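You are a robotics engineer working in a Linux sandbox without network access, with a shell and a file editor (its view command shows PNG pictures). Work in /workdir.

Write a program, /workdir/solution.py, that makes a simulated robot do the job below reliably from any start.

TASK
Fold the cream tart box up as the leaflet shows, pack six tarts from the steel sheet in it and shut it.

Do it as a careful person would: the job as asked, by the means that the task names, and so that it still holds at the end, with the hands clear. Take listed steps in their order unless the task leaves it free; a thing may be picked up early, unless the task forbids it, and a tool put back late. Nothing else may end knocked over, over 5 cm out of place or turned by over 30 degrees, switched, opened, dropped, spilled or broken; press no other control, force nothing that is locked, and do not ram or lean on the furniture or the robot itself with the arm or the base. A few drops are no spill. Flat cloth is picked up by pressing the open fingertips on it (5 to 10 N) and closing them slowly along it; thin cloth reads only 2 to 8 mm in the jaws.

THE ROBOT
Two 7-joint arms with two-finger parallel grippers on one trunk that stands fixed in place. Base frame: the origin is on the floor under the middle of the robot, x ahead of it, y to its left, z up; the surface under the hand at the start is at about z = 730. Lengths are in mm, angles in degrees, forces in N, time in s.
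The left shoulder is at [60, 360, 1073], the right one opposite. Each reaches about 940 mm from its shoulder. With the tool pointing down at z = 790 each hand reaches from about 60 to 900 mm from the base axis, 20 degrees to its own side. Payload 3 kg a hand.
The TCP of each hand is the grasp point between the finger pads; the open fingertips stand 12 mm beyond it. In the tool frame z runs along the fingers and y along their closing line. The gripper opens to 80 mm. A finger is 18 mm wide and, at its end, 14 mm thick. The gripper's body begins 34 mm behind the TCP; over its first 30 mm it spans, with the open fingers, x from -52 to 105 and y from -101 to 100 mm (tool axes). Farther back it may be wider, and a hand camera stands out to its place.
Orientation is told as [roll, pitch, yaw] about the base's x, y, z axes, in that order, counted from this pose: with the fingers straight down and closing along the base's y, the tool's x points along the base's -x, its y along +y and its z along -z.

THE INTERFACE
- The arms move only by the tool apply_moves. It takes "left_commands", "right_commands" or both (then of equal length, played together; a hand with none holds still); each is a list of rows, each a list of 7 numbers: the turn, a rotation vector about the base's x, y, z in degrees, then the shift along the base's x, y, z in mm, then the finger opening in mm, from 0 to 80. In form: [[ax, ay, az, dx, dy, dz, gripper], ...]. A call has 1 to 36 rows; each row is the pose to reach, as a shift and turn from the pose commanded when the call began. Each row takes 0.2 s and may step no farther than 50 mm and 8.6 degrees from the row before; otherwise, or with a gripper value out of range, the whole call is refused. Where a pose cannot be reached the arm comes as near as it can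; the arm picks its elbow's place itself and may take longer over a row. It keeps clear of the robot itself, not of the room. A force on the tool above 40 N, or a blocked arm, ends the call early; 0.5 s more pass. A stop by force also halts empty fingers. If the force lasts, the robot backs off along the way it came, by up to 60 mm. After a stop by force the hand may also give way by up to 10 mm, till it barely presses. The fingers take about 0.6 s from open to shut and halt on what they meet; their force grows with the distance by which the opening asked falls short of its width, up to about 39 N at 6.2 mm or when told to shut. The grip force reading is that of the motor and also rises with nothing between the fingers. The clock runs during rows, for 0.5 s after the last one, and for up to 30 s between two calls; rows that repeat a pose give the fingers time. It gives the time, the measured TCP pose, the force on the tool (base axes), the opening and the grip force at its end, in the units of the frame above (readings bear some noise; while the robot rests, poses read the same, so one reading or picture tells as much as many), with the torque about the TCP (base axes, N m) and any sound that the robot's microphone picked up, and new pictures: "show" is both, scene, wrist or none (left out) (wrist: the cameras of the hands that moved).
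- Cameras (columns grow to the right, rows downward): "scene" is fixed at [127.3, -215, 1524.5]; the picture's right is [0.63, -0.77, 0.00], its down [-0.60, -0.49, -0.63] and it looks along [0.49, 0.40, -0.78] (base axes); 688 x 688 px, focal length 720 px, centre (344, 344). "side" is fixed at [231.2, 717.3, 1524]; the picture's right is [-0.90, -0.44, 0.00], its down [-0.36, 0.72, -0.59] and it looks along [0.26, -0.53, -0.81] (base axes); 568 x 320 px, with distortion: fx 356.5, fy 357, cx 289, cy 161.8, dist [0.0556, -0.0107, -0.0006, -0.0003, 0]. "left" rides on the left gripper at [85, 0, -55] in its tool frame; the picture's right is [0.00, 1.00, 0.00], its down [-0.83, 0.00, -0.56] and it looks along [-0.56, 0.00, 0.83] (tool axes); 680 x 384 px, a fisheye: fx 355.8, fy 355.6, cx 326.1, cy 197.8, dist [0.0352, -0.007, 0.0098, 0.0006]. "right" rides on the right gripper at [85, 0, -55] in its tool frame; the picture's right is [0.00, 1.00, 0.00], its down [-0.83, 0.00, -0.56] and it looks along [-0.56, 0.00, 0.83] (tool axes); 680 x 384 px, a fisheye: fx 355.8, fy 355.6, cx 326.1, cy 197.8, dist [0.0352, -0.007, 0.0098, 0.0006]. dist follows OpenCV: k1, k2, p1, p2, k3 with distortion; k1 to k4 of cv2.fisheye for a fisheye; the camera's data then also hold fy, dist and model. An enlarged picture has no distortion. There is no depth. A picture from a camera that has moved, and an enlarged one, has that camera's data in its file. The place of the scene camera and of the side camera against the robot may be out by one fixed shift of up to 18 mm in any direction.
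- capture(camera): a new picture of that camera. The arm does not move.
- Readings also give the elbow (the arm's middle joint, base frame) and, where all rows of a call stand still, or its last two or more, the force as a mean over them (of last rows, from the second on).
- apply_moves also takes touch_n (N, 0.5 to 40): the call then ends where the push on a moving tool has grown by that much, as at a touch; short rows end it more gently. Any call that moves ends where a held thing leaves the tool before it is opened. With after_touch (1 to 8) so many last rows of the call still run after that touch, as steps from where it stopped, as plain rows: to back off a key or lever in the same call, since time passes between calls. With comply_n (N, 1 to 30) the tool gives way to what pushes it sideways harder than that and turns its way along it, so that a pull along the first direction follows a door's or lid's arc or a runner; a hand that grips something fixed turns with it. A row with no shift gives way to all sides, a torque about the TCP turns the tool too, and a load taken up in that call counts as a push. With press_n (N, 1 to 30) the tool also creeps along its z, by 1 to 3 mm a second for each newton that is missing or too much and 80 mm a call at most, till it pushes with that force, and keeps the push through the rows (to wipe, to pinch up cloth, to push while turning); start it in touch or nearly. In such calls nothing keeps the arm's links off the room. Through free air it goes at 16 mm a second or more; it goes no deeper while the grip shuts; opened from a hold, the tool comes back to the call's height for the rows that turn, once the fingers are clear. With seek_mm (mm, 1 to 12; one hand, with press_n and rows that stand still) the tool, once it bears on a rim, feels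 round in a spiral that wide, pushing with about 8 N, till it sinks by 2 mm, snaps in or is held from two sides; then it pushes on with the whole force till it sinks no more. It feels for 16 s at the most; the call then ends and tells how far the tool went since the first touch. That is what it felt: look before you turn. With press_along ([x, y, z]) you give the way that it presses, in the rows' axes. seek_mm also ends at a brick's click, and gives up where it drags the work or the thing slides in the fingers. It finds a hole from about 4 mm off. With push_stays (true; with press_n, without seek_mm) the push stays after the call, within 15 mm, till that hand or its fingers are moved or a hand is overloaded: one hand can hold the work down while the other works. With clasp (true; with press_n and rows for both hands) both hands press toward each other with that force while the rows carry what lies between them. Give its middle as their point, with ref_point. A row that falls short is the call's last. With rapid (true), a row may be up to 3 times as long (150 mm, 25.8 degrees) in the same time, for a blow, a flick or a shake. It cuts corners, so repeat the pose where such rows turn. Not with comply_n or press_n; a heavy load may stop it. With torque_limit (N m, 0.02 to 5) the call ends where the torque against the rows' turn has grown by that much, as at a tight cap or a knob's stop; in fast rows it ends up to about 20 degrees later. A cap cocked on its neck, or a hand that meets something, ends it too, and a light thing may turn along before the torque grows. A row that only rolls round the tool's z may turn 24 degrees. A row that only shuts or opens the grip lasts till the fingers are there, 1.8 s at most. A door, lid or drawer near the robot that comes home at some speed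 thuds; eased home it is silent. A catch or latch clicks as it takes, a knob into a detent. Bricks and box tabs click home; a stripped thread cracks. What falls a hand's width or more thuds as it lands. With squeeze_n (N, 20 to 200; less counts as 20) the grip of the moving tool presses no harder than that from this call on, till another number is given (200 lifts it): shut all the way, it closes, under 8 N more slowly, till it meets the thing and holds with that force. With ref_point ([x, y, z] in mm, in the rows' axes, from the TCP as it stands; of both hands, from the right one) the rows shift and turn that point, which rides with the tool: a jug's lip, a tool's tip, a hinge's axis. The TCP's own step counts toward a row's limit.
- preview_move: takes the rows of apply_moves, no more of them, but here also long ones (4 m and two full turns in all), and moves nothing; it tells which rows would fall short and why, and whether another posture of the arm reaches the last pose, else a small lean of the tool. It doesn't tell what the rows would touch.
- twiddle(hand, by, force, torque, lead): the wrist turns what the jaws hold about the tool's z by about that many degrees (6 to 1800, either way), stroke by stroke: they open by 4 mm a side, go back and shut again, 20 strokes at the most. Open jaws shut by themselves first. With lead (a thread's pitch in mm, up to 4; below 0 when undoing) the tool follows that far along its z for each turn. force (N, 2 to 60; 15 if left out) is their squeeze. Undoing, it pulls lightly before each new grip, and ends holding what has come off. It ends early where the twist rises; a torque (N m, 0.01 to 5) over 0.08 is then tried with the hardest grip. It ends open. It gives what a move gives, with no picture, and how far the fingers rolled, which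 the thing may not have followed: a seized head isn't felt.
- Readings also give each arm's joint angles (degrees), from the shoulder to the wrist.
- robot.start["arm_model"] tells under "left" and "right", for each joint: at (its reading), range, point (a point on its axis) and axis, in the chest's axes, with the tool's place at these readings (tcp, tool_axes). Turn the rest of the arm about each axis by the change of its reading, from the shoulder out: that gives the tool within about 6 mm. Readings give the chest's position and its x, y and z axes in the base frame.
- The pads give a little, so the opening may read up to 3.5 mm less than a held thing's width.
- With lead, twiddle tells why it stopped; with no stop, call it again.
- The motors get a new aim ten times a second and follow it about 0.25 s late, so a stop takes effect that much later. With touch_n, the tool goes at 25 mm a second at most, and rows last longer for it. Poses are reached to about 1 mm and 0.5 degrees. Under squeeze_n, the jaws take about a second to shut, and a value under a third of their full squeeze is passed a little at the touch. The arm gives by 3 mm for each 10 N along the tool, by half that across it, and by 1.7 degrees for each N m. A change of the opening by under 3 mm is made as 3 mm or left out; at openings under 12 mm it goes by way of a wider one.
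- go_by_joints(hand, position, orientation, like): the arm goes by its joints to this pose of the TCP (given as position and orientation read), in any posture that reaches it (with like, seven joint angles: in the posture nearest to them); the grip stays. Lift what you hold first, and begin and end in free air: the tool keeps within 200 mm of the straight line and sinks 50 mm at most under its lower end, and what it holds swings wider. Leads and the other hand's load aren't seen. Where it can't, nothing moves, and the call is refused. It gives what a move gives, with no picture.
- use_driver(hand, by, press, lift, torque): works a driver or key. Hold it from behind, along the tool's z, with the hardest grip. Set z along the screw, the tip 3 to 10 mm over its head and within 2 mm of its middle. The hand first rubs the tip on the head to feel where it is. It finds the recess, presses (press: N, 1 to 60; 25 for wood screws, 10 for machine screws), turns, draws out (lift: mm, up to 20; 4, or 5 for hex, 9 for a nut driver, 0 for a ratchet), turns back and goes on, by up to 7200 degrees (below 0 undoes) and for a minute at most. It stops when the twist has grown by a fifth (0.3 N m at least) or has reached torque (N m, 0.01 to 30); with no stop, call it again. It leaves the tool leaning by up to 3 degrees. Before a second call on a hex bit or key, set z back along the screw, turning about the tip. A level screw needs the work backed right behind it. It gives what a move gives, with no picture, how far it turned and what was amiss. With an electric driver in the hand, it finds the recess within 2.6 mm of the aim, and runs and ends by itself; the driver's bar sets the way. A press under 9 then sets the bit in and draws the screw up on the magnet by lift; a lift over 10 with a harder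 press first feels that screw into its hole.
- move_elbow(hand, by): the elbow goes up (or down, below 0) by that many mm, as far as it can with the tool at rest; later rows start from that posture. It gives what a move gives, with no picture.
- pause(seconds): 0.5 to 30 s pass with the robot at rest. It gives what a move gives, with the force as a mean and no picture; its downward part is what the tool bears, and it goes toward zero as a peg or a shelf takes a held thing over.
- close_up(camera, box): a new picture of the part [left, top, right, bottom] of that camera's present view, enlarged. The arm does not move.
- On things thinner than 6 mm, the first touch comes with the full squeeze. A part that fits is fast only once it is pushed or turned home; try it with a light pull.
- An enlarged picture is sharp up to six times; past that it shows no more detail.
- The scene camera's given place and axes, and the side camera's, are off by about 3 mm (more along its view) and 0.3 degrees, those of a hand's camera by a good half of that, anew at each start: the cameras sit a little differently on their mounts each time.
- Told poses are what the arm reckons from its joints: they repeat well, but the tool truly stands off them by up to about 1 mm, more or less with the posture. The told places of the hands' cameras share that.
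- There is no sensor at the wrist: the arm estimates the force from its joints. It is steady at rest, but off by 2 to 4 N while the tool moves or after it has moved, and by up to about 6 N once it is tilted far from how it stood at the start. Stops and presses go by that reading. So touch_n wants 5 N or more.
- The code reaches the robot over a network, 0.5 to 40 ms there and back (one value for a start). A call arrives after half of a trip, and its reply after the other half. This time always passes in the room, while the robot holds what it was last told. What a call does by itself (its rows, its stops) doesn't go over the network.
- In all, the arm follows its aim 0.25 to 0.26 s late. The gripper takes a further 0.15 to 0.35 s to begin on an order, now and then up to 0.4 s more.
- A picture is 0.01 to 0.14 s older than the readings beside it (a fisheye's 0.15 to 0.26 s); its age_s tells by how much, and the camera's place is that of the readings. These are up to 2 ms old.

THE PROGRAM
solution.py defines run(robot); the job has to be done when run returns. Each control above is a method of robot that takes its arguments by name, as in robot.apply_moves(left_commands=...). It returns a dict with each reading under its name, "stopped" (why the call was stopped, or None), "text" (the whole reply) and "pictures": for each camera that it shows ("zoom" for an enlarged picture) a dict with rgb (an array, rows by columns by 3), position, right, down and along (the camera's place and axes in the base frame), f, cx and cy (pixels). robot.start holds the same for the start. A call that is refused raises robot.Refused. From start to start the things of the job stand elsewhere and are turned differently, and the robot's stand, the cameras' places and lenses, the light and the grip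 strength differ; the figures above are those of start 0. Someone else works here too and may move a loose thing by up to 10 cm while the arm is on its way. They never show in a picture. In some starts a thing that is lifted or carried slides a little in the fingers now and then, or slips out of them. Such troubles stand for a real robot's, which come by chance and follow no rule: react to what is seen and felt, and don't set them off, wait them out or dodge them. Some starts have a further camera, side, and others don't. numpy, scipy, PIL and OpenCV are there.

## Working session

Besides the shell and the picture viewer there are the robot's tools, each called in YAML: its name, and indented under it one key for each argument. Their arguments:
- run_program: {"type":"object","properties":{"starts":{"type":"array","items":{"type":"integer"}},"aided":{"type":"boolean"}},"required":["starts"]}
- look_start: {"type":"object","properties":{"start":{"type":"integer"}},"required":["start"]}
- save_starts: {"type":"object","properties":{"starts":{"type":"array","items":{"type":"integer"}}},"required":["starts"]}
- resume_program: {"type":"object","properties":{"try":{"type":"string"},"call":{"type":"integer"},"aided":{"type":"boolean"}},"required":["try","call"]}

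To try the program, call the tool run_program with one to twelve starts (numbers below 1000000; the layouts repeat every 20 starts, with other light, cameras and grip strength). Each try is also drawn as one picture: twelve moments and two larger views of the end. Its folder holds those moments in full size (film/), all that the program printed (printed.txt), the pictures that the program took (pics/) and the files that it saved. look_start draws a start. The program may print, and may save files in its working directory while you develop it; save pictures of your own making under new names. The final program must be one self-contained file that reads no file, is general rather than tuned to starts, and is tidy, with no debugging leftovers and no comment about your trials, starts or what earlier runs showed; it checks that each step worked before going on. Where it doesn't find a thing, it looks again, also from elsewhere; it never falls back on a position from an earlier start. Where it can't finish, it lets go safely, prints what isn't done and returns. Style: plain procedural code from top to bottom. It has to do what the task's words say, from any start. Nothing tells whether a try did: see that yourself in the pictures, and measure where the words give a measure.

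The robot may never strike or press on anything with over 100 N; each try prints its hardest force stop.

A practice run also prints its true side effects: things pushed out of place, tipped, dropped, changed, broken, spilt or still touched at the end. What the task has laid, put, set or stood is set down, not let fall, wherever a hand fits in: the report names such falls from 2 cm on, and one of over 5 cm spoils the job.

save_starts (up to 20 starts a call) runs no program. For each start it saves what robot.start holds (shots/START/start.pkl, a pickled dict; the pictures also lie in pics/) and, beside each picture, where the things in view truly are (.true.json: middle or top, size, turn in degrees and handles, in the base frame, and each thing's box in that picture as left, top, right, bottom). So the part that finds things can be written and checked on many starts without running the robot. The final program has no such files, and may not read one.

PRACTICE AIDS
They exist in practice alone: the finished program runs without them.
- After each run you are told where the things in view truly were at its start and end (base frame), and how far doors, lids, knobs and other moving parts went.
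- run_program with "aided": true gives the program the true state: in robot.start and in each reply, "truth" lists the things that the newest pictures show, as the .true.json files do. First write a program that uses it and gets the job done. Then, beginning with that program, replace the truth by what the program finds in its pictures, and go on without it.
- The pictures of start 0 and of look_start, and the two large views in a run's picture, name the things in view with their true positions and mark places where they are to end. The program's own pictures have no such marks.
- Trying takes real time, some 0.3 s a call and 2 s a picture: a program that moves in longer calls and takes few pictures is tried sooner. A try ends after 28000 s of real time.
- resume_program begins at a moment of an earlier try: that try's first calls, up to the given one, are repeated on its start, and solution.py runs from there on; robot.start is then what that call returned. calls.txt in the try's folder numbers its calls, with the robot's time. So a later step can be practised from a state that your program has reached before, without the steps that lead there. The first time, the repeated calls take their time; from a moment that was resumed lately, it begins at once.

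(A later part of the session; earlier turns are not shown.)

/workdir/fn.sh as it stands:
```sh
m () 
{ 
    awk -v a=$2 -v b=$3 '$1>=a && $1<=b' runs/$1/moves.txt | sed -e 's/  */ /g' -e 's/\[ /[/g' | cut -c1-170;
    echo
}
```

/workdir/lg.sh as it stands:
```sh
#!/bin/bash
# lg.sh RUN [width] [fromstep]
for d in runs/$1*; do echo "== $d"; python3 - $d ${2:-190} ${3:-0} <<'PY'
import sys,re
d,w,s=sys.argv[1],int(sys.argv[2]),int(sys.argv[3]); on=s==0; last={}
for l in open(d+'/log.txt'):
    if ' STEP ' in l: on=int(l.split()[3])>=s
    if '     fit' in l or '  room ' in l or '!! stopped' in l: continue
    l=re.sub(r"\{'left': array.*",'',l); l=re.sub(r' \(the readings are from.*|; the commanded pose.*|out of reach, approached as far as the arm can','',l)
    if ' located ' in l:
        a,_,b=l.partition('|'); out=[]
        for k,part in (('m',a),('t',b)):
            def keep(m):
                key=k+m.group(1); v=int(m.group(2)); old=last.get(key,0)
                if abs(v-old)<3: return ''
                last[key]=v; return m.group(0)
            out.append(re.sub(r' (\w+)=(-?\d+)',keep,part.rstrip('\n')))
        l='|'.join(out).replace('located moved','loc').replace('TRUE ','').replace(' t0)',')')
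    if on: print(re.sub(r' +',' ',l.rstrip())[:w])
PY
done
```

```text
Trouble: stopped in row 23 (left hand): the force on the tool passed its limit at 40 N (the readings are from after the stop); the commanded pose is now the measured one
The box is folded, packed and shut.

start 168: the program ran to its end; ended at 1135 s after 647 calls; force stops 1, the hardest at 40 N; side effects: none; picture: runs/123_start168/film.png
truly, at the start (base frame, mm): cream tart box middle [452.0, 268.0, 731.0], turned 6.0 degrees; tart middle [440.0, -108.0, 744.0], turned 159.0 degrees; cream tart box inside top [452.0, 270.0, 733.0], turned 6.0 degrees; tart middle [374.0, -27.0, 744.0], turned 84.0 degrees; tart middle [447.0, -34.0, 744.0], turned 134.0 degrees; tart middle [367.0, -100.0, 744.0], turned 109.0 degrees; tart middle [512.0, -115.0, 744.0], turned -151.0 degrees; tart middle [520.0, -41.0, 744.0], turned -176.0 degrees; cream tart box right back ear middle [554.0, 379.0, 731.0], turned to 0.0 degrees (shut 90.0, open 0.0); cream tart box right side middle [565.0, 281.0, 731.0], turned to 0.0 degrees (shut 90.0, open 0.0); leaflet middle [739.0, 207.0, 863.0], turned -91.0 degrees; cream tart box back wall middle [441.0, 367.0, 731.0], turned to -0.0 degrees (shut 90.0, open 0.0); cream tart box right lid wing middle [534.0, 475.0, 731.0], turned to 0.0 degrees (shut 90.0, open 0.0); cream tart box right front ear middle [576.0, 180.0, 731.0], turned to -0.0 degrees (shut 90.0, open 0.0); steel sheet middle [443.0, -71.0, 734.0], turned -96.0 degrees; cream tart box lid middle [430.0, 460.0, 731.0], turned to 0.0 degrees (shut 90.0, open 0.0)
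truly, at the end (base frame, mm): cream tart box middle [477.0, 222.0, 731.0], turned 15.0 degrees; tart middle [424.0, 237.0, 743.0], turned 84.0 degrees; cream tart box inside top [477.0, 224.0, 733.0], turned 15.0 degrees; tart middle [470.0, 251.0, 743.0], turned 134.0 degrees; tart middle [515.0, 263.0, 743.0], turned -175.0 degrees; tart middle [438.0, 190.0, 743.0], turned 110.0 degrees; tart middle [483.0, 203.0, 743.0], turned 159.0 degrees; tart middle [528.0, 215.0, 743.0], turned -150.0 degrees; cream tart box wall top middle [496.0, 151.0, 777.0], turned to 86.5 degrees (shut 90.0, open 0.0); cream tart box lid middle [476.0, 228.0, 773.0], turned to 93.6 degrees (shut 90.0, open 0.0); cream tart box inner wall middle [495.0, 155.0, 755.0], turned to 92.6 degrees (shut 90.0, open 0.0); cream tart box left front ear middle [435.0, 135.0, 754.0], turned to 89.6 degrees (shut 90.0, open 0.0); cream tart box front wall middle [497.0, 148.0, 754.0], turned to 89.4 degrees (shut 90.0, open 0.0); cream tart box lid flap middle [494.0, 159.0, 752.0], turned to 86.4 degrees (shut 90.0, open 0.0); cream tart box left lid wing middle [393.0, 203.0, 756.0], turned to 91.5 degrees (shut 90.0, open 0.0); cream tart box left side middle [389.0, 199.0, 754.0], turned to 90.3 degrees (shut 90.0, open 0.0)
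truly, parts that move: cream tart box right back ear turns from 90 (shut) to 0 (open) degrees: 0 at the start, -27.5 to 150.7 on the way, 89.5 at the end; cream tart box right side turns from 90 (shut) to 0 (open) degrees: 0 at the start, 0 to 145.9 on the way, 89.5 at the end; cream tart box back wall turns from 90 (shut) to 0 (open) degrees: -0 at the start, -0.3 to 90.6 on the way, 89.1 at the end; cream tart box right lid wing turns from 90 (shut) to 0 (open) degrees: 0 at the start, 0 to 155.5 on the way, 92.8 at the end; cream tart box right front ear turns from 90 (shut) to 0 (open) degrees: -0 at the start, -27.6 to 151.9 on the way, 89.6 at the end; cream tart box lid turns from 90 (shut) to 0 (open) degrees: 0 at the start, 0 to 93.6 on the way, 93.6 at the end; cream tart box lid flap turns from 90 (shut) to 0 (open) degrees: 0 at the start, 0 to 116.5 on the way, 86.4 at the end; cream tart box left lid wing turns from 90 (shut) to 0 (open) degrees: 0 at the start, -0.1 to 153.3 on the way, 91.5 at the end
Trouble: stopped in row 12 (left hand): the force on the tool passed its limit at 40 N (the readings are from after the stop); the commanded pose is now the measured one
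Trouble: a hand fell short of its aim
The box is folded, packed and shut.

start 171: the program ran to its end; ended at 1026 s after 579 calls; force stops 0; side effects: none; picture: runs/123_start171/film.png
truly, at the start (base frame, mm): cream tart box middle [600.0, 180.0, 731.0], turned 7.0 degrees; tart middle [490.0, -142.0, 744.0], turned 117.0 degrees; cream tart box inside top [600.0, 182.0, 733.0], turned 7.0 degrees; tart middle [632.0, -62.0, 744.0], turned -168.0 degrees; tart middle [487.0, -68.0, 744.0], turned 92.0 degrees; tart middle [560.0, -65.0, 744.0], turned 142.0 degrees; tart middle [563.0, -139.0, 744.0], turned 167.0 degrees; tart middle [636.0, -136.0, 744.0], turned -143.0 degrees; cream tart box right side middle [713.0, 195.0, 731.0], turned to 0.0 degrees (shut 90.0, open 0.0); leaflet middle [868.0, 148.0, 863.0], turned -79.0 degrees; cream tart box right front ear middle [726.0, 94.0, 731.0], turned to -0.0 degrees (shut 90.0, open 0.0); cream tart box front wall middle [613.0, 81.0, 731.0], turned to -0.0 degrees (shut 90.0, open 0.0); cream tart box right back ear middle [700.0, 292.0, 731.0], turned to 0.0 degrees (shut 90.0, open 0.0); cream tart box back wall middle [587.0, 278.0, 731.0], turned to -0.0 degrees (shut 90.0, open 0.0); cream tart box wall top middle [616.0, 56.0, 731.0], turned to -0.0 degrees (shut 90.0, open 0.0); cream tart box inner wall middle [620.0, 31.0, 731.0], turned to 0.0 degrees (shut 90.0, open 0.0)
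truly, at the end (base frame, mm): cream tart box middle [516.0, 195.0, 731.0], turned 9.0 degrees; cream tart box inside top [516.0, 197.0, 733.0], turned 9.0 degrees; tart middle [511.0, 224.0, 743.0], turned 144.0 degrees; tart middle [557.0, 231.0, 743.0], turned 94.0 degrees; tart middle [520.0, 174.0, 743.0], turned 169.0 degrees; tart middle [565.0, 183.0, 743.0], turned 120.0 degrees; cream tart box wall top middle [528.0, 122.0, 777.0], turned to 85.8 degrees (shut 90.0, open 0.0); cream tart box lid middle [515.0, 202.0, 776.0], turned to 93.3 degrees (shut 90.0, open 0.0); cream tart box lid flap middle [526.0, 131.0, 757.0], turned to 86.2 degrees (shut 90.0, open 0.0); cream tart box inner wall middle [527.0, 126.0, 755.0], turned to 93.3 degrees (shut 90.0, open 0.0); cream tart box front wall middle [528.0, 119.0, 754.0], turned to 89.4 degrees (shut 90.0, open 0.0); cream tart box left front ear middle [465.0, 113.0, 754.0], turned to 89.6 degrees (shut 90.0, open 0.0); cream tart box left lid wing middle [430.0, 186.0, 759.0], turned to 91.5 degrees (shut 90.0, open 0.0); cream tart box left side middle [426.0, 181.0, 754.0], turned to 90.0 degrees (shut 90.0, open 0.0); cream tart box right side middle [607.0, 210.0, 754.0], turned to 89.5 degrees (shut 90.0, open 0.0); cream tart box back wall middle [504.0, 272.0, 754.0], turned to 87.2 degrees (shut 90.0, open 0.0)
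truly, parts that move: cream tart box right side turns from 90 (shut) to 0 (open) degrees: 0 at the start, 0 to 145.3 on the way, 89.5 at the end; cream tart box right front ear turns from 90 (shut) to 0 (open) degrees: -0 at the start, -25.9 to 153.4 on the way, 89.6 at the end; cream tart box front wall turns from 90 (shut) to 0 (open) degrees: -0 at the start, -0 to 90.7 on the way, 89.4 at the end; cream tart box right back ear turns from 90 (shut) to 0 (open) degrees: 0 at the start, -25.8 to 145.6 on the way, 89.4 at the end; cream tart box back wall turns from 90 (shut) to 0 (open) degrees: -0 at the start, -0.2 to 90.5 on the way, 87.2 at the end; cream tart box wall top turns from 90 (shut) to 0 (open) degrees: -0 at the start, -0 to 97.4 on the way, 85.8 at the end; cream tart box inner wall turns from 90 (shut) to 0 (open) degrees: 0 at the start, 0 to 108.6 on the way, 93.3 at the end; cream tart box left lid wing turns from 90 (shut) to 0 (open) degrees: 0 at the start, -0.1 to 153.4 on the way, 91.5 at the end
The box is folded, packed and shut.

start 172: the program ran to its end; ended at 1112 s after 620 calls; force stops 0; side effects: none; picture: runs/123_start172/film.png
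truly, at the start (base frame, mm): cream tart box middle [513.0, 264.0, 731.0], turned -26.0 degrees; tart middle [373.0, -170.0, 744.0], turned -158.0 degrees; cream tart box inside top [513.0, 265.0, 733.0], turned -26.0 degrees; tart middle [299.0, -166.0, 744.0], turned 177.0 degrees; tart middle [377.0, -97.0, 744.0], turned -108.0 degrees; tart middle [381.0, -24.0, 744.0], turned -58.0 degrees; tart middle [307.0, -20.0, 744.0], turned -83.0 degrees; tart middle [303.0, -93.0, 744.0], turned -133.0 degrees; cream tart box front wall middle [469.0, 175.0, 731.0], turned to -0.0 degrees (shut 90.0, open 0.0); cream tart box wall top middle [458.0, 151.0, 731.0], turned to -0.0 degrees (shut 90.0, open 0.0); cream tart box inner wall middle [447.0, 128.0, 731.0], turned to 0.0 degrees (shut 90.0, open 0.0); cream tart box left front ear middle [366.0, 222.0, 731.0], turned to -0.0 degrees (shut 90.0, open 0.0); cream tart box right front ear middle [571.0, 123.0, 731.0], turned to -0.0 degrees (shut 90.0, open 0.0); cream tart box left side middle [410.0, 314.0, 731.0], turned to 0.0 degrees (shut 90.0, open 0.0); cream tart box right side middle [615.0, 214.0, 731.0], turned to 0.0 degrees (shut 90.0, open 0.0); cream tart box back wall middle [556.0, 353.0, 731.0], turned to -0.0 degrees (shut 90.0, open 0.0)
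truly, at the end (base frame, mm): cream tart box middle [521.0, 195.0, 731.0], turned 19.0 degrees; tart middle [468.0, 206.0, 743.0], turned -87.0 degrees; cream tart box inside top [521.0, 197.0, 733.0], turned 19.0 degrees; tart middle [512.0, 221.0, 743.0], turned -62.0 degrees; tart middle [557.0, 237.0, 743.0], turned -137.0 degrees; tart middle [485.0, 159.0, 743.0], turned -111.0 degrees; tart middle [529.0, 174.0, 743.0], turned 174.0 degrees; tart middle [573.0, 190.0, 743.0], turned -162.0 degrees; cream tart box wall top middle [545.0, 125.0, 777.0], turned to 84.9 degrees (shut 90.0, open 0.0); cream tart box lid middle [519.0, 202.0, 776.0], turned to 92.9 degrees (shut 90.0, open 0.0); cream tart box lid flap middle [542.0, 133.0, 758.0], turned to 86.6 degrees (shut 90.0, open 0.0); cream tart box left front ear middle [485.0, 105.0, 754.0], turned to 89.6 degrees (shut 90.0, open 0.0); cream tart box inner wall middle [544.0, 129.0, 755.0], turned to 94.1 degrees (shut 90.0, open 0.0); cream tart box front wall middle [546.0, 122.0, 754.0], turned to 89.4 degrees (shut 90.0, open 0.0); cream tart box left lid wing middle [438.0, 171.0, 759.0], turned to 91.3 degrees (shut 90.0, open 0.0); cream tart box left side middle [435.0, 165.0, 754.0], turned to 89.8 degrees (shut 90.0, open 0.0)
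truly, parts that move: cream tart box front wall turns from 90 (shut) to 0 (open) degrees: -0 at the start, -0 to 90.6 on the way, 89.4 at the end; cream tart box wall top turns from 90 (shut) to 0 (open) degrees: -0 at the start, -0.1 to 97.4 on the way, 84.9 at the end; cream tart box inner wall turns from 90 (shut) to 0 (open) degrees: 0 at the start, 0 to 108.3 on the way, 94.1 at the end; cream tart box left front ear turns from 90 (shut) to 0 (open) degrees: -0 at the start, -26 to 144.5 on the way, 89.6 at the end; cream tart box right front ear turns from 90 (shut) to 0 (open) degrees: -0 at the start, -26.2 to 148.4 on the way, 89.6 at the end; cream tart box left side turns from 90 (shut) to 0 (open) degrees: 0 at the start, -0.1 to 145.3 on the way, 89.8 at the end; cream tart box right side turns from 90 (shut) to 0 (open) degrees: 0 at the start, 0 to 145.4 on the way, 89.4 at the end; cream tart box back wall turns from 90 (shut) to 0 (open) degrees: -0 at the start, -0.1 to 90.6 on the way, 87.2 at the end
The box is folded, packed and shut.

start 173: the program ran to its end; ended at 1193 s after 679 calls; force stops 1, the hardest at 40 N; side effects: none; picture: runs/123_start173/film.png
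truly, at the start (base frame, mm): cream tart box middle [538.0, 154.0, 731.0], turned 34.0 degrees; tart middle [364.0, -165.0, 744.0], turned 94.0 degrees; cream tart box inside top [537.0, 155.0, 733.0], turned 34.0 degrees; tart middle [432.0, -192.0, 744.0], turned 144.0 degrees; tart middle [391.0, -96.0, 744.0], turned 69.0 degrees; tart middle [500.0, -218.0, 744.0], turned -166.0 degrees; tart middle [527.0, -149.0, 744.0], turned 169.0 degrees; tart middle [459.0, -123.0, 744.0], turned 119.0 degrees; steel sheet middle [446.0, -157.0, 734.0], turned -111.0 degrees; basket middle [455.0, -425.0, 748.0], turned -90.0 degrees; leaflet middle [817.0, 35.0, 863.0], turned -89.0 degrees; cream tart box front wall middle [594.0, 72.0, 731.0], turned to -0.0 degrees (shut 90.0, open 0.0); cream tart box wall top middle [609.0, 50.0, 731.0], turned to -0.0 degrees (shut 90.0, open 0.0); cream tart box right front ear middle [690.0, 134.0, 731.0], turned to -0.0 degrees (shut 90.0, open 0.0); cream tart box inner wall middle [623.0, 29.0, 731.0], turned to 0.0 degrees (shut 90.0, open 0.0); cream tart box right side middle [632.0, 218.0, 731.0], turned to 0.0 degrees (shut 90.0, open 0.0)
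truly, at the end (base frame, mm): cream tart box middle [530.0, 254.0, 731.0], turned 31.0 degrees; tart middle [476.0, 254.0, 743.0], turned 76.0 degrees; cream tart box inside top [529.0, 255.0, 733.0], turned 31.0 degrees; tart middle [515.0, 278.0, 743.0], turned 127.0 degrees; tart middle [555.0, 301.0, 743.0], turned 178.0 degrees; tart middle [500.0, 210.0, 743.0], turned 103.0 degrees; tart middle [540.0, 234.0, 743.0], turned 152.0 degrees; tart middle [616.0, 197.0, 749.0], turned 58.0 degrees; cream tart box lid flap middle [418.0, 440.0, 867.0], turned to 67.6 degrees (shut 90.0, open 0.0); basket middle [455.0, -425.0, 748.0], turned -90.0 degrees; cream tart box lid middle [444.0, 398.0, 804.0], turned to 2.3 degrees (shut 90.0, open 0.0); cream tart box right lid wing middle [522.0, 435.0, 819.0], turned to 92.1 degrees (shut 90.0, open 0.0); cream tart box left lid wing middle [374.0, 346.0, 819.0], turned to 91.4 degrees (shut 90.0, open 0.0); steel sheet middle [446.0, -157.0, 734.0], turned -111.0 degrees; cream tart box back wall middle [481.0, 335.0, 745.0], turned to 37.2 degrees (shut 90.0, open 0.0); cream tart box right back ear middle [549.0, 352.0, 754.0], turned to 87.1 degrees (shut 90.0, open 0.0)
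truly, parts that move: cream tart box front wall turns from 90 (shut) to 0 (open) degrees: -0 at the start, -0 to 90.6 on the way, 89.4 at the end; cream tart box wall top turns from 90 (shut) to 0 (open) degrees: -0 at the start, -0 to 85 on the way, 84.8 at the end; cream tart box right front ear turns from 90 (shut) to 0 (open) degrees: -0 at the start, -27.9 to 147.5 on the way, 89.6 at the end; cream tart box inner wall turns from 90 (shut) to 0 (open) degrees: 0 at the start, 0 to 111.4 on the way, 94.3 at the end; cream tart box right side turns from 90 (shut) to 0 (open) degrees: 0 at the start, 0 to 146.3 on the way, 88.9 at the end; cream tart box right lid wing turns from 90 (shut) to 0 (open) degrees: 0 at the start, 0 to 154.4 on the way, 92.1 at the end; cream tart box lid flap turns from 90 (shut) to 0 (open) degrees: 0 at the start, 0 to 114.7 on the way, 67.6 at the end; cream tart box lid turns from 90 (shut) to 0 (open) degrees: 0 at the start, -0.1 to 14.7 on the way, 2.3 at the end
Trouble: stopped in row 6 (left hand): the force on the tool passed its limit at 40 N (the readings are from after the stop); the commanded pose is now the measured one
Trouble: the tart has slipped
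Trouble: the box seems to have moved
Stopped: not all six tarts are packed
Not done: packing the tarts, shutting the lid

start 177: the program ran to its end; ended at 967 s after 554 calls; force stops 2, the hardest at 40 N; side effects: none; picture: runs/123_start177/film.png
truly, at the start (base frame, mm): cream tart box middle [511.0, 65.0, 731.0], turned 25.0 degrees; tart middle [413.0, -176.0, 744.0], turned 83.0 degrees; cream tart box inside top [510.0, 66.0, 733.0], turned 25.0 degrees; tart middle [485.0, -185.0, 744.0], turned 133.0 degrees; tart middle [548.0, -268.0, 744.0], turned -152.0 degrees; tart middle [558.0, -195.0, 744.0], turned -177.0 degrees; tart middle [403.0, -249.0, 744.0], turned 108.0 degrees; tart middle [476.0, -259.0, 744.0], turned 158.0 degrees; leaflet middle [816.0, 54.0, 863.0], turned -104.0 degrees; cream tart box right side middle [614.0, 114.0, 731.0], turned to 0.0 degrees (shut 90.0, open 0.0); basket middle [505.0, -475.0, 748.0], turned -90.0 degrees; cream tart box right front ear middle [658.0, 22.0, 731.0], turned to -0.0 degrees (shut 90.0, open 0.0); cream tart box right back ear middle [572.0, 203.0, 731.0], turned to 0.0 degrees (shut 90.0, open 0.0); steel sheet middle [480.0, -222.0, 734.0], turned -97.0 degrees; cream tart box front wall middle [554.0, -25.0, 731.0], turned to -0.0 degrees (shut 90.0, open 0.0); cream tart box back wall middle [469.0, 155.0, 731.0], turned to -0.0 degrees (shut 90.0, open 0.0)
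truly, at the end (base frame, mm): cream tart box middle [524.0, 177.0, 731.0], turned 19.0 degrees; tart middle [471.0, 187.0, 743.0], turned 80.0 degrees; cream tart box inside top [524.0, 178.0, 733.0], turned 19.0 degrees; tart middle [516.0, 202.0, 743.0], turned 130.0 degrees; tart middle [559.0, 218.0, 743.0], turned 179.0 degrees; tart middle [487.0, 141.0, 743.0], turned 105.0 degrees; tart middle [532.0, 157.0, 743.0], turned 154.0 degrees; tart middle [575.0, 173.0, 743.0], turned -156.0 degrees; cream tart box wall top middle [549.0, 107.0, 777.0], turned to 86.6 degrees (shut 90.0, open 0.0); cream tart box lid middle [522.0, 183.0, 776.0], turned to 93.1 degrees (shut 90.0, open 0.0); cream tart box lid flap middle [546.0, 115.0, 758.0], turned to 86.4 degrees (shut 90.0, open 0.0); cream tart box left front ear middle [489.0, 86.0, 754.0], turned to 89.6 degrees (shut 90.0, open 0.0); cream tart box inner wall middle [547.0, 111.0, 755.0], turned to 92.4 degrees (shut 90.0, open 0.0); cream tart box front wall middle [550.0, 104.0, 754.0], turned to 89.4 degrees (shut 90.0, open 0.0); cream tart box left lid wing middle [441.0, 152.0, 759.0], turned to 91.2 degrees (shut 90.0, open 0.0); cream tart box left side middle [438.0, 146.0, 754.0], turned to 89.9 degrees (shut 90.0, open 0.0)
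truly, parts that move: cream tart box right side turns from 90 (shut) to 0 (open) degrees: 0 at the start, 0 to 145.8 on the way, 89.4 at the end; cream tart box right front ear turns from 90 (shut) to 0 (open) degrees: -0 at the start, -27.3 to 148.6 on the way, 89.6 at the end; cream tart box right back ear turns from 90 (shut) to 0 (open) degrees: 0 at the start, -27.2 to 150.6 on the way, 89.3 at the end; cream tart box front wall turns from 90 (shut) to 0 (open) degrees: -0 at the start, -0 to 90.6 on the way, 89.4 at the end; cream tart box back wall turns from 90 (shut) to 0 (open) degrees: -0 at the start, -0.2 to 90.6 on the way, 87.2 at the end; cream tart box left front ear turns from 90 (shut) to 0 (open) degrees: -0 at the start, -27.9 to 144.2 on the way, 89.6 at the end; cream tart box inner wall turns from 90 (shut) to 0 (open) degrees: 0 at the start, 0 to 110.6 on the way, 92.4 at the end; cream tart box wall top turns from 90 (shut) to 0 (open) degrees: -0 at the start, -0 to 97.4 on the way, 86.6 at the end
Trouble: stopped in row 4 (right hand): the force on the tool passed its limit at 40 N (the readings are from after the stop); the commanded pose is now the measured one
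The box is folded, packed and shut.

start 169: the program ran to its end; ended at 1002 s after 570 calls; force stops 1, the hardest at 40 N; side effects: none; picture: runs/123_start169/film.png
truly, at the start (base frame, mm): cream tart box middle [487.0, 224.0, 731.0], turned 27.0 degrees; tart middle [436.0, -110.0, 744.0], turned -34.0 degrees; cream tart box inside top [486.0, 225.0, 733.0], turned 27.0 degrees; tart middle [363.0, -117.0, 744.0], turned 16.0 degrees; tart middle [508.0, -103.0, 744.0], turned -84.0 degrees; tart middle [356.0, -43.0, 744.0], turned 41.0 degrees; tart middle [429.0, -36.0, 744.0], turned -9.0 degrees; tart middle [501.0, -29.0, 744.0], turned -59.0 degrees; cream tart box right side middle [589.0, 275.0, 731.0], turned to 0.0 degrees (shut 90.0, open 0.0); leaflet middle [766.0, 275.0, 863.0], turned -95.0 degrees; cream tart box right back ear middle [544.0, 363.0, 731.0], turned to 0.0 degrees (shut 90.0, open 0.0); cream tart box back wall middle [442.0, 312.0, 731.0], turned to -0.0 degrees (shut 90.0, open 0.0); cream tart box right front ear middle [635.0, 184.0, 731.0], turned to -0.0 degrees (shut 90.0, open 0.0); cream tart box front wall middle [532.0, 135.0, 731.0], turned to -0.0 degrees (shut 90.0, open 0.0); cream tart box right lid wing middle [491.0, 446.0, 731.0], turned to 0.0 degrees (shut 90.0, open 0.0); cream tart box wall top middle [544.0, 112.0, 731.0], turned to -0.0 degrees (shut 90.0, open 0.0)
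truly, at the end (base frame, mm): cream tart box middle [472.0, 229.0, 731.0], turned 15.0 degrees; tart middle [420.0, 244.0, 743.0], turned -59.0 degrees; cream tart box inside top [471.0, 231.0, 733.0], turned 15.0 degrees; tart middle [464.0, 256.0, 743.0], turned -10.0 degrees; tart middle [509.0, 269.0, 743.0], turned 41.0 degrees; tart middle [431.0, 196.0, 743.0], turned -85.0 degrees; tart middle [477.0, 209.0, 743.0], turned -34.0 degrees; tart middle [523.0, 222.0, 743.0], turned 16.0 degrees; cream tart box wall top middle [491.0, 158.0, 777.0], turned to 86.6 degrees (shut 90.0, open 0.0); cream tart box lid middle [470.0, 236.0, 776.0], turned to 93.1 degrees (shut 90.0, open 0.0); cream tart box lid flap middle [489.0, 166.0, 758.0], turned to 86.5 degrees (shut 90.0, open 0.0); cream tart box inner wall middle [490.0, 162.0, 755.0], turned to 92.5 degrees (shut 90.0, open 0.0); cream tart box left front ear middle [430.0, 142.0, 754.0], turned to 89.6 degrees (shut 90.0, open 0.0); cream tart box front wall middle [492.0, 155.0, 754.0], turned to 89.4 degrees (shut 90.0, open 0.0); cream tart box left lid wing middle [387.0, 211.0, 759.0], turned to 91.8 degrees (shut 90.0, open 0.0); cream tart box left side middle [383.0, 205.0, 754.0], turned to 90.0 degrees (shut 90.0, open 0.0)
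truly, parts that move: cream tart box right side turns from 90 (shut) to 0 (open) degrees: 0 at the start, 0 to 144.3 on the way, 89.5 at the end; cream tart box right back ear turns from 90 (shut) to 0 (open) degrees: 0 at the start, -23.1 to 150.4 on the way, 89.4 at the end; cream tart box back wall turns from 90 (shut) to 0 (open) degrees: -0 at the start, -0.3 to 90.6 on the way, 87.2 at the end; cream tart box right front ear turns from 90 (shut) to 0 (open) degrees: -0 at the start, -23.1 to 151.5 on the way, 89.6 at the end; cream tart box front wall turns from 90 (shut) to 0 (open) degrees: -0 at the start, -0.1 to 90.6 on the way, 89.4 at the end; cream tart box right lid wing turns from 90 (shut) to 0 (open) degrees: 0 at the start, 0 to 154 on the way, 91.9 at the end; cream tart box wall top turns from 90 (shut) to 0 (open) degrees: -0 at the start, -0 to 97.4 on the way, 86.6 at the end; cream tart box lid turns from 90 (shut) to 0 (open) degrees: 0 at the start, 0 to 93.1 on the way, 93.1 at the end
The box is folded, packed and shut.

start 162: the program ran to its end; ended at 633 s after 337 calls; force stops 0; side effects: none; picture: runs/123_start162/film.png
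truly, at the start (base frame, mm): cream tart box middle [468.0, 257.0, 731.0], turned -9.0 degrees; tart middle [393.0, -11.0, 744.0], turned -17.0 degrees; cream tart box inside top [468.0, 259.0, 733.0], turned -9.0 degrees; tart middle [317.0, -82.0, 744.0], turned 8.0 degrees; tart middle [390.0, -85.0, 744.0], turned -42.0 degrees; tart middle [320.0, -8.0, 744.0], turned 33.0 degrees; tart middle [466.0, -15.0, 744.0], turned -67.0 degrees; tart middle [463.0, -88.0, 744.0], turned -92.0 degrees; leaflet middle [750.0, 259.0, 863.0], turned -95.0 degrees; cream tart box right side middle [581.0, 239.0, 731.0], turned to 0.0 degrees (shut 90.0, open 0.0); cream tart box right back ear middle [596.0, 336.0, 731.0], turned to 0.0 degrees (shut 90.0, open 0.0); cream tart box back wall middle [484.0, 355.0, 731.0], turned to -0.0 degrees (shut 90.0, open 0.0); cream tart box right front ear middle [565.0, 138.0, 731.0], turned to -0.0 degrees (shut 90.0, open 0.0); cream tart box front wall middle [452.0, 159.0, 731.0], turned to -0.0 degrees (shut 90.0, open 0.0); cream tart box right lid wing middle [602.0, 434.0, 731.0], turned to 0.0 degrees (shut 90.0, open 0.0); cream tart box lid middle [499.0, 448.0, 731.0], turned to 0.0 degrees (shut 90.0, open 0.0)
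truly, at the end (base frame, mm): cream tart box middle [349.0, 315.0, 732.0], turned 11.0 degrees; tart middle [393.0, -11.0, 744.0], turned -17.0 degrees; cream tart box inside top [349.0, 317.0, 733.0], turned 11.0 degrees; tart middle [317.0, -82.0, 744.0], turned 8.0 degrees; tart middle [390.0, -85.0, 744.0], turned -42.0 degrees; tart middle [320.0, -8.0, 744.0], turned 33.0 degrees; tart middle [466.0, -15.0, 744.0], turned -67.0 degrees; tart middle [463.0, -88.0, 744.0], turned -92.0 degrees; cream tart box wall top middle [363.0, 243.0, 777.0], turned to 86.2 degrees (shut 90.0, open 0.0); cream tart box front wall middle [364.0, 239.0, 754.0], turned to 89.3 degrees (shut 90.0, open 0.0); cream tart box inner wall middle [362.0, 246.0, 755.0], turned to 92.9 degrees (shut 90.0, open 0.0); cream tart box right front ear middle [425.0, 255.0, 754.0], turned to 89.6 degrees (shut 90.0, open 0.0); cream tart box right back ear middle [400.0, 401.0, 754.0], turned to 86.6 degrees (shut 90.0, open 0.0); cream tart box left front ear middle [301.0, 231.0, 754.0], turned to 89.6 degrees (shut 90.0, open 0.0); cream tart box right lid wing middle [414.0, 527.0, 732.0], turned to 0.3 degrees (shut 90.0, open 0.0); cream tart box lid middle [312.0, 505.0, 731.0], turned to -0.0 degrees (shut 90.0, open 0.0)
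truly, parts that move: cream tart box right side turns from 90 (shut) to 0 (open) degrees: 0 at the start, 0 to 145.3 on the way, 89.1 at the end; cream tart box right back ear turns from 90 (shut) to 0 (open) degrees: 0 at the start, -25.8 to 146.6 on the way, 86.6 at the end; cream tart box back wall turns from 90 (shut) to 0 (open) degrees: -0 at the start, -0.3 to 0.6 on the way, -0 at the end; cream tart box right front ear turns from 90 (shut) to 0 (open) degrees: -0 at the start, -25.8 to 149.2 on the way, 89.6 at the end; cream tart box front wall turns from 90 (shut) to 0 (open) degrees: -0 at the start, -0 to 90.6 on the way, 89.3 at the end; cream tart box right lid wing turns from 90 (shut) to 0 (open) degrees: 0 at the start, 0 to 0.3 on the way, 0.3 at the end; cream tart box lid turns from 90 (shut) to 0 (open) degrees: 0 at the start, 0 to 0.3 on the way, -0 at the end; cream tart box left lid wing turns from 90 (shut) to 0 (open) degrees: 0 at the start, 0 to 0.2 on the way, 0.2 at the end
On lifting the hands: a hand fell short of its aim
Trouble: a hand fell short of its aim
Trouble: a hand fell short of its aim
Trouble: a hand fell short of its aim
Trouble: a hand fell short of its aim
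Trouble: a hand fell short of its aim
Trouble: a hand fell short of its aim
Trouble: a hand fell short of its aim
Trouble: a hand fell short of its aim
Stopped: the left wing does not stay up
Not done: left wing, right wing, tuck, back wall, packing the tarts, shutting the lid

start 161: the program ran to its end; ended at 1240 s after 752 calls; force stops 1, the hardest at 40 N; side effects: none; picture: runs/123_start161/film.png
truly, at the start (base frame, mm): cream tart box middle [488.0, 308.0, 731.0], turned 43.0 degrees; tart middle [587.0, 66.0, 744.0], turned -149.0 degrees; cream tart box inside top [487.0, 309.0, 733.0], turned 43.0 degrees; tart middle [451.0, 14.0, 744.0], turned 111.0 degrees; tart middle [477.0, -55.0, 744.0], turned 136.0 degrees; tart middle [545.0, -29.0, 744.0], turned -174.0 degrees; tart middle [519.0, 40.0, 744.0], turned 161.0 degrees; tart middle [613.0, -4.0, 744.0], turned -124.0 degrees; leaflet middle [765.0, 373.0, 863.0], turned -91.0 degrees; cream tart box right side middle [572.0, 385.0, 731.0], turned to 0.0 degrees (shut 90.0, open 0.0); cream tart box right back ear middle [505.0, 458.0, 731.0], turned to 0.0 degrees (shut 90.0, open 0.0); cream tart box right front ear middle [641.0, 310.0, 731.0], turned to -0.0 degrees (shut 90.0, open 0.0); basket middle [505.0, -275.0, 748.0], turned -90.0 degrees; cream tart box back wall middle [421.0, 381.0, 731.0], turned to -0.0 degrees (shut 90.0, open 0.0); cream tart box front wall middle [555.0, 235.0, 731.0], turned to -0.0 degrees (shut 90.0, open 0.0); steel sheet middle [532.0, 5.0, 734.0], turned -69.0 degrees
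truly, at the end (base frame, mm): cream tart box middle [477.0, 227.0, 731.0], turned 15.0 degrees; tart middle [425.0, 240.0, 743.0], turned -149.0 degrees; cream tart box inside top [477.0, 228.0, 733.0], turned 15.0 degrees; tart middle [471.0, 254.0, 743.0], turned 161.0 degrees; tart middle [516.0, 266.0, 743.0], turned 111.0 degrees; tart middle [545.0, -29.0, 744.0], turned -174.0 degrees; tart middle [477.0, -55.0, 744.0], turned 136.0 degrees; tart middle [617.0, 2.0, 744.0], turned -130.0 degrees; cream tart box right front ear middle [557.0, 172.0, 754.0], turned to 89.6 degrees (shut 90.0, open 0.0); cream tart box wall top middle [497.0, 156.0, 777.0], turned to 86.2 degrees (shut 90.0, open 0.0); cream tart box front wall middle [497.0, 152.0, 754.0], turned to 89.4 degrees (shut 90.0, open 0.0); cream tart box inner wall middle [496.0, 159.0, 755.0], turned to 92.9 degrees (shut 90.0, open 0.0); cream tart box right side middle [565.0, 251.0, 754.0], turned to 89.9 degrees (shut 90.0, open 0.0); cream tart box left front ear middle [436.0, 139.0, 754.0], turned to 89.6 degrees (shut 90.0, open 0.0); steel sheet middle [532.0, 5.0, 734.0], turned -69.0 degrees; cream tart box left side middle [389.0, 202.0, 754.0], turned to 90.0 degrees (shut 90.0, open 0.0)
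truly, parts that move: cream tart box right side turns from 90 (shut) to 0 (open) degrees: 0 at the start, 0 to 143.9 on the way, 89.9 at the end; cream tart box right back ear turns from 90 (shut) to 0 (open) degrees: 0 at the start, -22 to 148.5 on the way, 88 at the end; cream tart box right front ear turns from 90 (shut) to 0 (open) degrees: -0 at the start, -22 to 154.3 on the way, 89.6 at the end; cream tart box back wall turns from 90 (shut) to 0 (open) degrees: -0 at the start, -0.4 to 38.8 on the way, 38.7 at the end; cream tart box front wall turns from 90 (shut) to 0 (open) degrees: -0 at the start, -0 to 90.6 on the way, 89.4 at the end; cream tart box right lid wing turns from 90 (shut) to 0 (open) degrees: 0 at the start, 0 to 153 on the way, 91.2 at the end; cream tart box lid turns from 90 (shut) to 0 (open) degrees: -0 at the start, -0.1 to 14.4 on the way, 1.2 at the end; cream tart box left back ear turns from 90 (shut) to 0 (open) degrees: 0 at the start, -27.8 to 153.1 on the way, 90.4 at the end
Trouble: stopped in row 5 (left hand): the force on the tool passed its limit at 40 N (the readings are from after the stop); the commanded pose is now the measured one
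Trouble: the tart has slipped
Trouble: the tart has slipped
Trouble: the tart has slipped
Trouble: the tart has slipped
Trouble: the tart has slipped
Trouble: the tart has slipped
Trouble: the tart has slipped
Trouble: the tart has slipped
Trouble: the tart has slipped
Trouble: the tart has slipped
Trouble: the tart has slipped
Stopped: not all six tarts are packed
Not done: packing the tarts, shutting the lid

start 160: the program ran to its end; ended at 1125 s after 625 calls; force stops 0; side effects: none; picture: runs/123_start160/film.png
truly, at the start (base frame, mm): cream tart box middle [540.0, 284.0, 731.0], turned -22.0 degrees; tart middle [479.0, 15.0, 744.0], turned 94.0 degrees; cream tart box inside top [541.0, 286.0, 733.0], turned -22.0 degrees; tart middle [557.0, -53.0, 744.0], turned 169.0 degrees; tart middle [484.0, -59.0, 744.0], turned 119.0 degrees; tart middle [630.0, -48.0, 744.0], turned -141.0 degrees; tart middle [624.0, 26.0, 744.0], turned -166.0 degrees; tart middle [552.0, 20.0, 744.0], turned 144.0 degrees; cream tart box front wall middle [502.0, 192.0, 731.0], turned to -0.0 degrees (shut 90.0, open 0.0); cream tart box wall top middle [493.0, 168.0, 731.0], turned to -0.0 degrees (shut 90.0, open 0.0); cream tart box left side middle [434.0, 327.0, 731.0], turned to 0.0 degrees (shut 90.0, open 0.0); cream tart box back wall middle [577.0, 376.0, 731.0], turned to -0.0 degrees (shut 90.0, open 0.0); cream tart box right side middle [646.0, 241.0, 731.0], turned to 0.0 degrees (shut 90.0, open 0.0); cream tart box inner wall middle [483.0, 145.0, 731.0], turned to 0.0 degrees (shut 90.0, open 0.0); cream tart box left front ear middle [396.0, 233.0, 731.0], turned to -0.0 degrees (shut 90.0, open 0.0); cream tart box right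 front ear middle [607.0, 147.0, 731.0], turned to -0.0 degrees (shut 90.0, open 0.0)
truly, at the end (base frame, mm): cream tart box middle [540.0, 182.0, 731.0], turned 15.0 degrees; tart middle [487.0, 197.0, 743.0], turned -165.0 degrees; cream tart box inside top [539.0, 183.0, 733.0], turned 15.0 degrees; tart middle [533.0, 207.0, 743.0], turned 144.0 degrees; tart middle [579.0, 220.0, 743.0], turned 93.0 degrees; tart middle [499.0, 149.0, 743.0], turned -141.0 degrees; tart middle [545.0, 160.0, 743.0], turned 169.0 degrees; tart middle [590.0, 173.0, 743.0], turned 119.0 degrees; cream tart box wall top middle [558.0, 111.0, 777.0], turned to 85.8 degrees (shut 90.0, open 0.0); cream tart box lid middle [538.0, 189.0, 776.0], turned to 93.2 degrees (shut 90.0, open 0.0); cream tart box lid flap middle [556.0, 119.0, 757.0], turned to 86.4 degrees (shut 90.0, open 0.0); cream tart box inner wall middle [557.0, 114.0, 755.0], turned to 93.3 degrees (shut 90.0, open 0.0); cream tart box left front ear middle [497.0, 95.0, 754.0], turned to 89.6 degrees (shut 90.0, open 0.0); cream tart box front wall middle [559.0, 107.0, 754.0], turned to 89.4 degrees (shut 90.0, open 0.0); cream tart box left lid wing middle [455.0, 164.0, 759.0], turned to 90.3 degrees (shut 90.0, open 0.0); cream tart box left side middle [451.0, 158.0, 754.0], turned to 89.6 degrees (shut 90.0, open 0.0)
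truly, parts that move: cream tart box front wall turns from 90 (shut) to 0 (open) degrees: -0 at the start, -0 to 90.6 on the way, 89.4 at the end; cream tart box wall top turns from 90 (shut) to 0 (open) degrees: -0 at the start, -0.1 to 97.5 on the way, 85.8 at the end; cream tart box left side turns from 90 (shut) to 0 (open) degrees: 0 at the start, -0.1 to 144.9 on the way, 89.6 at the end; cream tart box back wall turns from 90 (shut) to 0 (open) degrees: -0 at the start, -0.8 to 90.6 on the way, 87.2 at the end; cream tart box right side turns from 90 (shut) to 0 (open) degrees: 0 at the start, 0 to 145.5 on the way, 89.4 at the end; cream tart box inner wall turns from 90 (shut) to 0 (open) degrees: 0 at the start, 0 to 107.9 on the way, 93.3 at the end; cream tart box left front ear turns from 90 (shut) to 0 (open) degrees: -0 at the start, -24.8 to 139.4 on the way, 89.6 at the end; cream tart box right front ear turns from 90 (shut) to 0 (open) degrees: -0 at the start, -26.4 to 144.6 on the way, 89.6 at the end
The box is folded, packed and shut.
```

```bash
cd /workdir; ./sm.sh 123 | cut -c1-330; ./lg.sh 123_start173 150 12 | sed -n '14,34p'
```

```text
123_start160 [1@11 x2 mv*2] [7@224 x2 243:loss] [8@272 x2 mv] [12@422 x7 435:loss*6] [13@601 DONE t=1125]
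123_start161 [7@179 x2 ] [8@225 x3 mv, 249:(left hand):  40 N] [10@334 x2 mv] [12@424 x14 438:loss*4, 535:notheld*22, 537:the tart has slipped*11, 752:Stopped: not all six tarts are packed, 752:Not done: packing the tarts, shutting the lid]
123_start162 [6@174 mv, 184:guard, 184:On lifting the hands: a hand fell short of its aim] [7@217 x2 240:loss] [8@264 mv*8, 267:guard*8, 267:a hand fell short of its aim*8, 337:Stopped: the left wing does not stay up, 337:Not done: left wing, right wing, tuck, back wall, packing th]
123_start163 [1@12 x2 mv*2] [7@232 x2 ] [12@407 x8 484:loss*4, 585:notheld*2, 587:the tart has slipped] [13@629 DONE t=1140]
123_start164 [1@11 x2 mv] [7@218 x2 ] [9@302 x2 mv] [12@419 x8 mv, 468:another tart lies in the way of the fingers, 484:loss*4] [13@631 DONE t=1184]
123_start165 [1@11 x2 mv*3, 18:(right hand):  40 N] [2@105 x2 mv] [5@239 x2 mv, 262:(left hand):  40 N] [7@320 x2 340:loss*2] [10@445 x2 mv, 474:(left hand):  40 N] [12@534 x7 545:loss*5] [13@722 DONE t=1355]
123_start168 [1@12 x2 mv] [5@169 x2 179:(left hand):  40 N] [7@240 x2 ] [8@284 mv*2, 287:guard, 287:a hand fell short of its aim] [12@409 x7 mv, 432:loss*6] [13@622 DONE t=1135]
123_start169 [7@182 x2 ] [12@358 x7 372:loss*2] [13@545 DONE t=1002]
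123_start171 [7@176 x3 ] [12@366 x7 mv, 445:loss*3] [13@554 DONE t=1025]
123_start172 [1@11 x2 mv*2] [7@242 x2 ] [12@404 x7 415:loss*6] [13@596 DONE t=1112]
123_start173 [1@11 x2 mv] [7@190 x2 212:loss] [10@303 x2 313:(left hand):  40 N] [12@370 x14 388:loss*4, 542:notheld*2, 544:the tart has slipped, 577:the box seems to have moved, 679:Stopped: not all six tarts are packed, 679:Not done: packing the tarts, shutting the lid]
123_start177 [2@45 x2 mv, 66:(right hand):  40 N] [7@196 x2 ] [12@357 x7 371:loss*4] [13@531 DONE t=967]
 471 880 spot [-47 -22 45]
 497 908 loc 1.0 (526.6 199.0 20.0) tuck=64 bw=36 lid=6 | (527 199 20)
 499 913 tarts in [[-49.0, -22.0], [-48.0, 26.0], [-2.0, 27.0], [45.0, 27.0]] out [[500.0, -219.0], [432.0, -193.0]] TRUE [[474.0, 210.0, 743.0], [517
 499 913 spot [ 0 -22 45]
 525 941 loc 1.2 (526.9 200.0 20.1) bw=39 lid=3 | (527 199 20)
 528 946 tarts in [[-48.0, -22.0], [-3.0, -22.0], [-47.0, 27.0], [-2.0, 27.0], [46.0, 27.0]] out [[500.0, -219.0]] TRUE [[474.0, 210.0, 743.0], [517.0
 528 946 spot [ 47 -22 45]
 542 966 NOT HELD [[474.0, 210.0, 743.0], [517.0, 226.0, 743.0], [561.0, 241.0, 743.0], [490.0, 163.0, 743.0], [533.0, 179.0, 743.0], [506.0, 50.0, 74
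 544 967 NOT HELD [[474.0, 210.0, 743.0], [517.0, 226.0, 743.0], [561.0, 241.0, 743.0], [490.0, 163.0, 743.0], [533.0, 179.0, 743.0], [506.0, 50.0, 74
 544 967 PRINT Trouble: the tart has slipped
 548 972 loc 0.9 (527.3 199.2 20.1) | (527 199 20)
 557 988 tarts in [[-48.0, -21.0], [-3.0, -21.0], [-47.0, 28.0], [-2.0, 28.0], [46.0, 28.0]] out [[503.0, 47.0]] TRUE [[474.0, 210.0, 743.0], [517.0, 
 557 988 spot [ 47 -22 45]
 577 1013 PRINT Trouble: the box seems to have moved
 581 1019 loc 65.6 (530.8 253.0 31.2) tuck=68 | (530 254 31)
 590 1037 tarts in [[-49.0, -21.0], [-3.0, -21.0], [-47.0, 27.0], [-2.0, 28.0], [45.0, 28.0]] out [] TRUE [[476.0, 254.0, 743.0], [515.0, 278.0, 743.0
 594 1043 loc 1.1 (530.1 253.9 31.1) | (530 254 31)
 604 1062 tarts in [[-48.0, -22.0], [-4.0, -23.0], [-47.0, 26.0], [-2.0, 27.0], [45.0, 26.0]] out [] TRUE [[476.0, 254.0, 743.0], [515.0, 278.0, 743.0
 608 1068 loc 0.2 (530.0 253.9 31.1) | (530 254 31)
 618 1087 tarts in [[-48.0, -22.0], [-3.0, -22.0], [-47.0, 27.0], [-1.0, 27.0], [45.0, 27.0]] out [] TRUE [[476.0, 254.0, 743.0], [515.0, 278.0, 743.0
 622 1093 loc 0.9 (529.3 254.4 31.1) rw=93 | (530 254 31)
```

```bash
cd /workdir; . fn.sh; ./lg.sh 123_start162 190 8 | head -12; m 123_start162 252 275 | cut -c1-175; ./lg.sh 123_start161 200 12 | sed -n '9,24p'
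```

```text
== runs/123_start162
 264 518 STEP 8 left wing
 264 518 carry to [467. 236. 25.]
 267 523 !! ['right hand : row 7 (row 7: the arm would meet the other arm; short by 21.0 mm and 1.0 degrees)']
 267 526 PRINT Trouble: a hand fell short of its aim
 273 533 loc 0.4 (349.1 314.9 11.1) | (349 315 11)
 273 533 carry to [467. 236. 25.]
 276 538 !! ['right hand : row 7 (row 7: the arm would meet the other arm; short by 31.0 mm and 2.0 degrees)']
 276 541 PRINT Trouble: a hand fell short of its aim
 282 547 loc 0.5 (348.8 315.2 11.1) | (349 315 11)
 282 547 carry to [467. 236. 25.]
 285 552 !! ['right hand : row 7 (row 7: the arm would meet the other arm; short by 31.0 mm and 2.0 degrees)']
252 507.1 go L* [61.2 152.5 279.7] F [-0.1 0. -1.2] g80.0/0.1 tl 2 ey 334 | R* [11.8 -113.3 279.8] F [1.2 -0.6 0.7] g80.0/0.0 tl -1 ey -197 | 
255 509.8 go L [62.1 151.6 279.8] F [0.1 -0.8 -0.9] g80.0/0.1 tl 2 ey 334 | R* [-0.5 -70.1 80.5] F [-2.5 -0.6 -1.7] g80.0/0.0 tl -0 ey -119 | 
258 511.0 press_front L [62.1 151.5 279.9] F [-0.1 -0.9 -0.7] g80.0/0.1 tl 2 ey 334 | R* [0.2 -69.4 53.4] F [0.3 0.4 -1.2] g80.0/0.1 tl -0 ey -110 | 
259 513.9 press_front L [61.6 151.4 280.2] F [-0.1 -0.8 -0.7] g80.0/0.0 tl 2 ey 334 | R* [0.2 -68.2 48.5] F [-4.4 -2.7 18.2] g80.0/0.1 tl 0 ey -108 | 
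260 515.2 press_front L [62. 151.5 279.9] F [0.1 -0.9 -0.9] g80.0/0.1 tl 2 ey 334 | R* [-0. -70. 52.2] F [-0.5 1.5 -0.1] g80.0/0.1 tl 0 ey -110 | 
261 516.2 press_front L [62.1 151.7 279.8] F [-0.2 -0.4 -1.3] g80.0/0.0 tl 2 ey 334 | R* [0.1 -70. 89. ] F [-0.5 -0.2 -1.8] g80.0/0.1 tl 0 ey -122 | 
262 518.5 go L* [60.9 150.9 279.9] F [0.3 0.8 -1.2] g80.0/0.2 tl 2 ey 334 | R* [9.5 -113.6 280.1] F [-1.4 0.5 -2.1] g80.0/0.2 tl -1 ey -197 | 
265 522.2 go L* [75.8 275.3 340.4] F [-0.8 -0.1 0.6] g80.0/0.1 tl 8 ey 345 | R [9.2 -114.1 280. ] F [-1.3 -0.2 -1.9] g80.0/0.1 tl -1 ey -197 | 
267 526.3 go L [75.5 275.6 340.5] F [0.4 3.1 0.6] g80.0/0.1 tl 1 ey 318 | R* [-80.6 5.3 208.1] F [-0.1 0.8 1.1] g36.0/0.0 tl 24 ey -153 | 
268 528.0 let_go L* [75.7 275.5 340.6] F [0.6 2.9 0.8] g80.0/0.0 tl 1 ey 318 | R* [-80.5 5.1 208.6] F [-0. 0.4 1.6] g36.0/0.1 tl 23 ey -153 | 
269 530.6 go L* [61. 151. 279.6] F [-2.7 0.9 -0.4] g80.0/0.1 tl -5 ey 298 | R* [8.9 -114.5 280.5] F [-1.5 0.2 0.5] g80.0/0.0 tl 16 ey -229 | 
274 537.1 go L* [75.4 275.9 340.2] F [-0.2 -1.2 0.6] g80.0/0.1 tl 7 ey 343 | R [8.4 -113.9 280.4] F [-1.7 -0.7 -0.5] g80.0/0.1 tl 1 ey -201 | 

 492 932 loc 0.3 (477.8 227.7 15.6) | (477 227 15)
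 495 936 tarts in [[-47.0, 26.0], [0.0, 27.0]] out [[478.0, -55.0], [546.0, -29.0], [614.0, -3.0], [452.0, 14.0]] TRUE [[425.0, 240.0, 743.0], [471.0, 254.0, 743.0], [477.0, -55.0, 744.0], [545.0, -29
 495 936 spot [47 27 45]
 521 965 loc 0.2 (477.9 227.9 15.6) | (477 227 15)
 524 969 tarts in [[-47.0, 26.0], [1.0, 27.0], [47.0, 27.0]] out [[478.0, -54.0], [546.0, -29.0], [614.0, -3.0]] TRUE [[425.0, 240.0, 743.0], [471.0, 254.0, 743.0], [516.0, 266.0, 743.0], [545.0, -29.
 524 969 spot [-47 -22 45]
 535 982 NOT HELD [[425.0, 240.0, 743.0], [471.0, 254.0, 743.0], [516.0, 266.0, 743.0], [545.0, -29.0, 744.0], [477.0, -55.0, 744.0], [614.0, -3.0, 744.0]]
 537 982 NOT HELD [[425.0, 240.0, 743.0], [471.0, 254.0, 743.0], [516.0, 266.0, 743.0], [545.0, -29.0, 744.0], [477.0, -55.0, 744.0], [614.0, -3.0, 744.0]]
 537 982 PRINT Trouble: the tart has slipped
 543 990 loc 0.4 (477.9 227.5 15.6) | (477 227 15)
 546 996 tarts in [[-47.0, 26.0], [1.0, 27.0], [47.0, 27.0]] out [[478.0, -55.0], [546.0, -29.0], [614.0, -3.0]] TRUE [[425.0, 240.0, 743.0], [471.0, 254.0, 743.0], [516.0, 266.0, 743.0], [545.0, -29.
 546 996 spot [-47 -22 45]
 557 1009 NOT HELD [[425.0, 240.0, 743.0], [471.0, 254.0, 743.0], [516.0, 266.0, 743.0], [545.0, -29.0, 744.0], [477.0, -55.0, 744.0], [615.0, -2.0, 744.0]]
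 559 1010 NOT HELD [[425.0, 240.0, 743.0], [471.0, 254.0, 743.0], [516.0, 266.0, 743.0], [545.0, -29.0, 744.0], [477.0, -55.0, 744.0], [615.0, -2.0, 744.0]]
 559 1010 PRINT Trouble: the tart has slipped
 564 1017 loc 0.5 (477.9 227.9 15.6) | (477 227 15)
```

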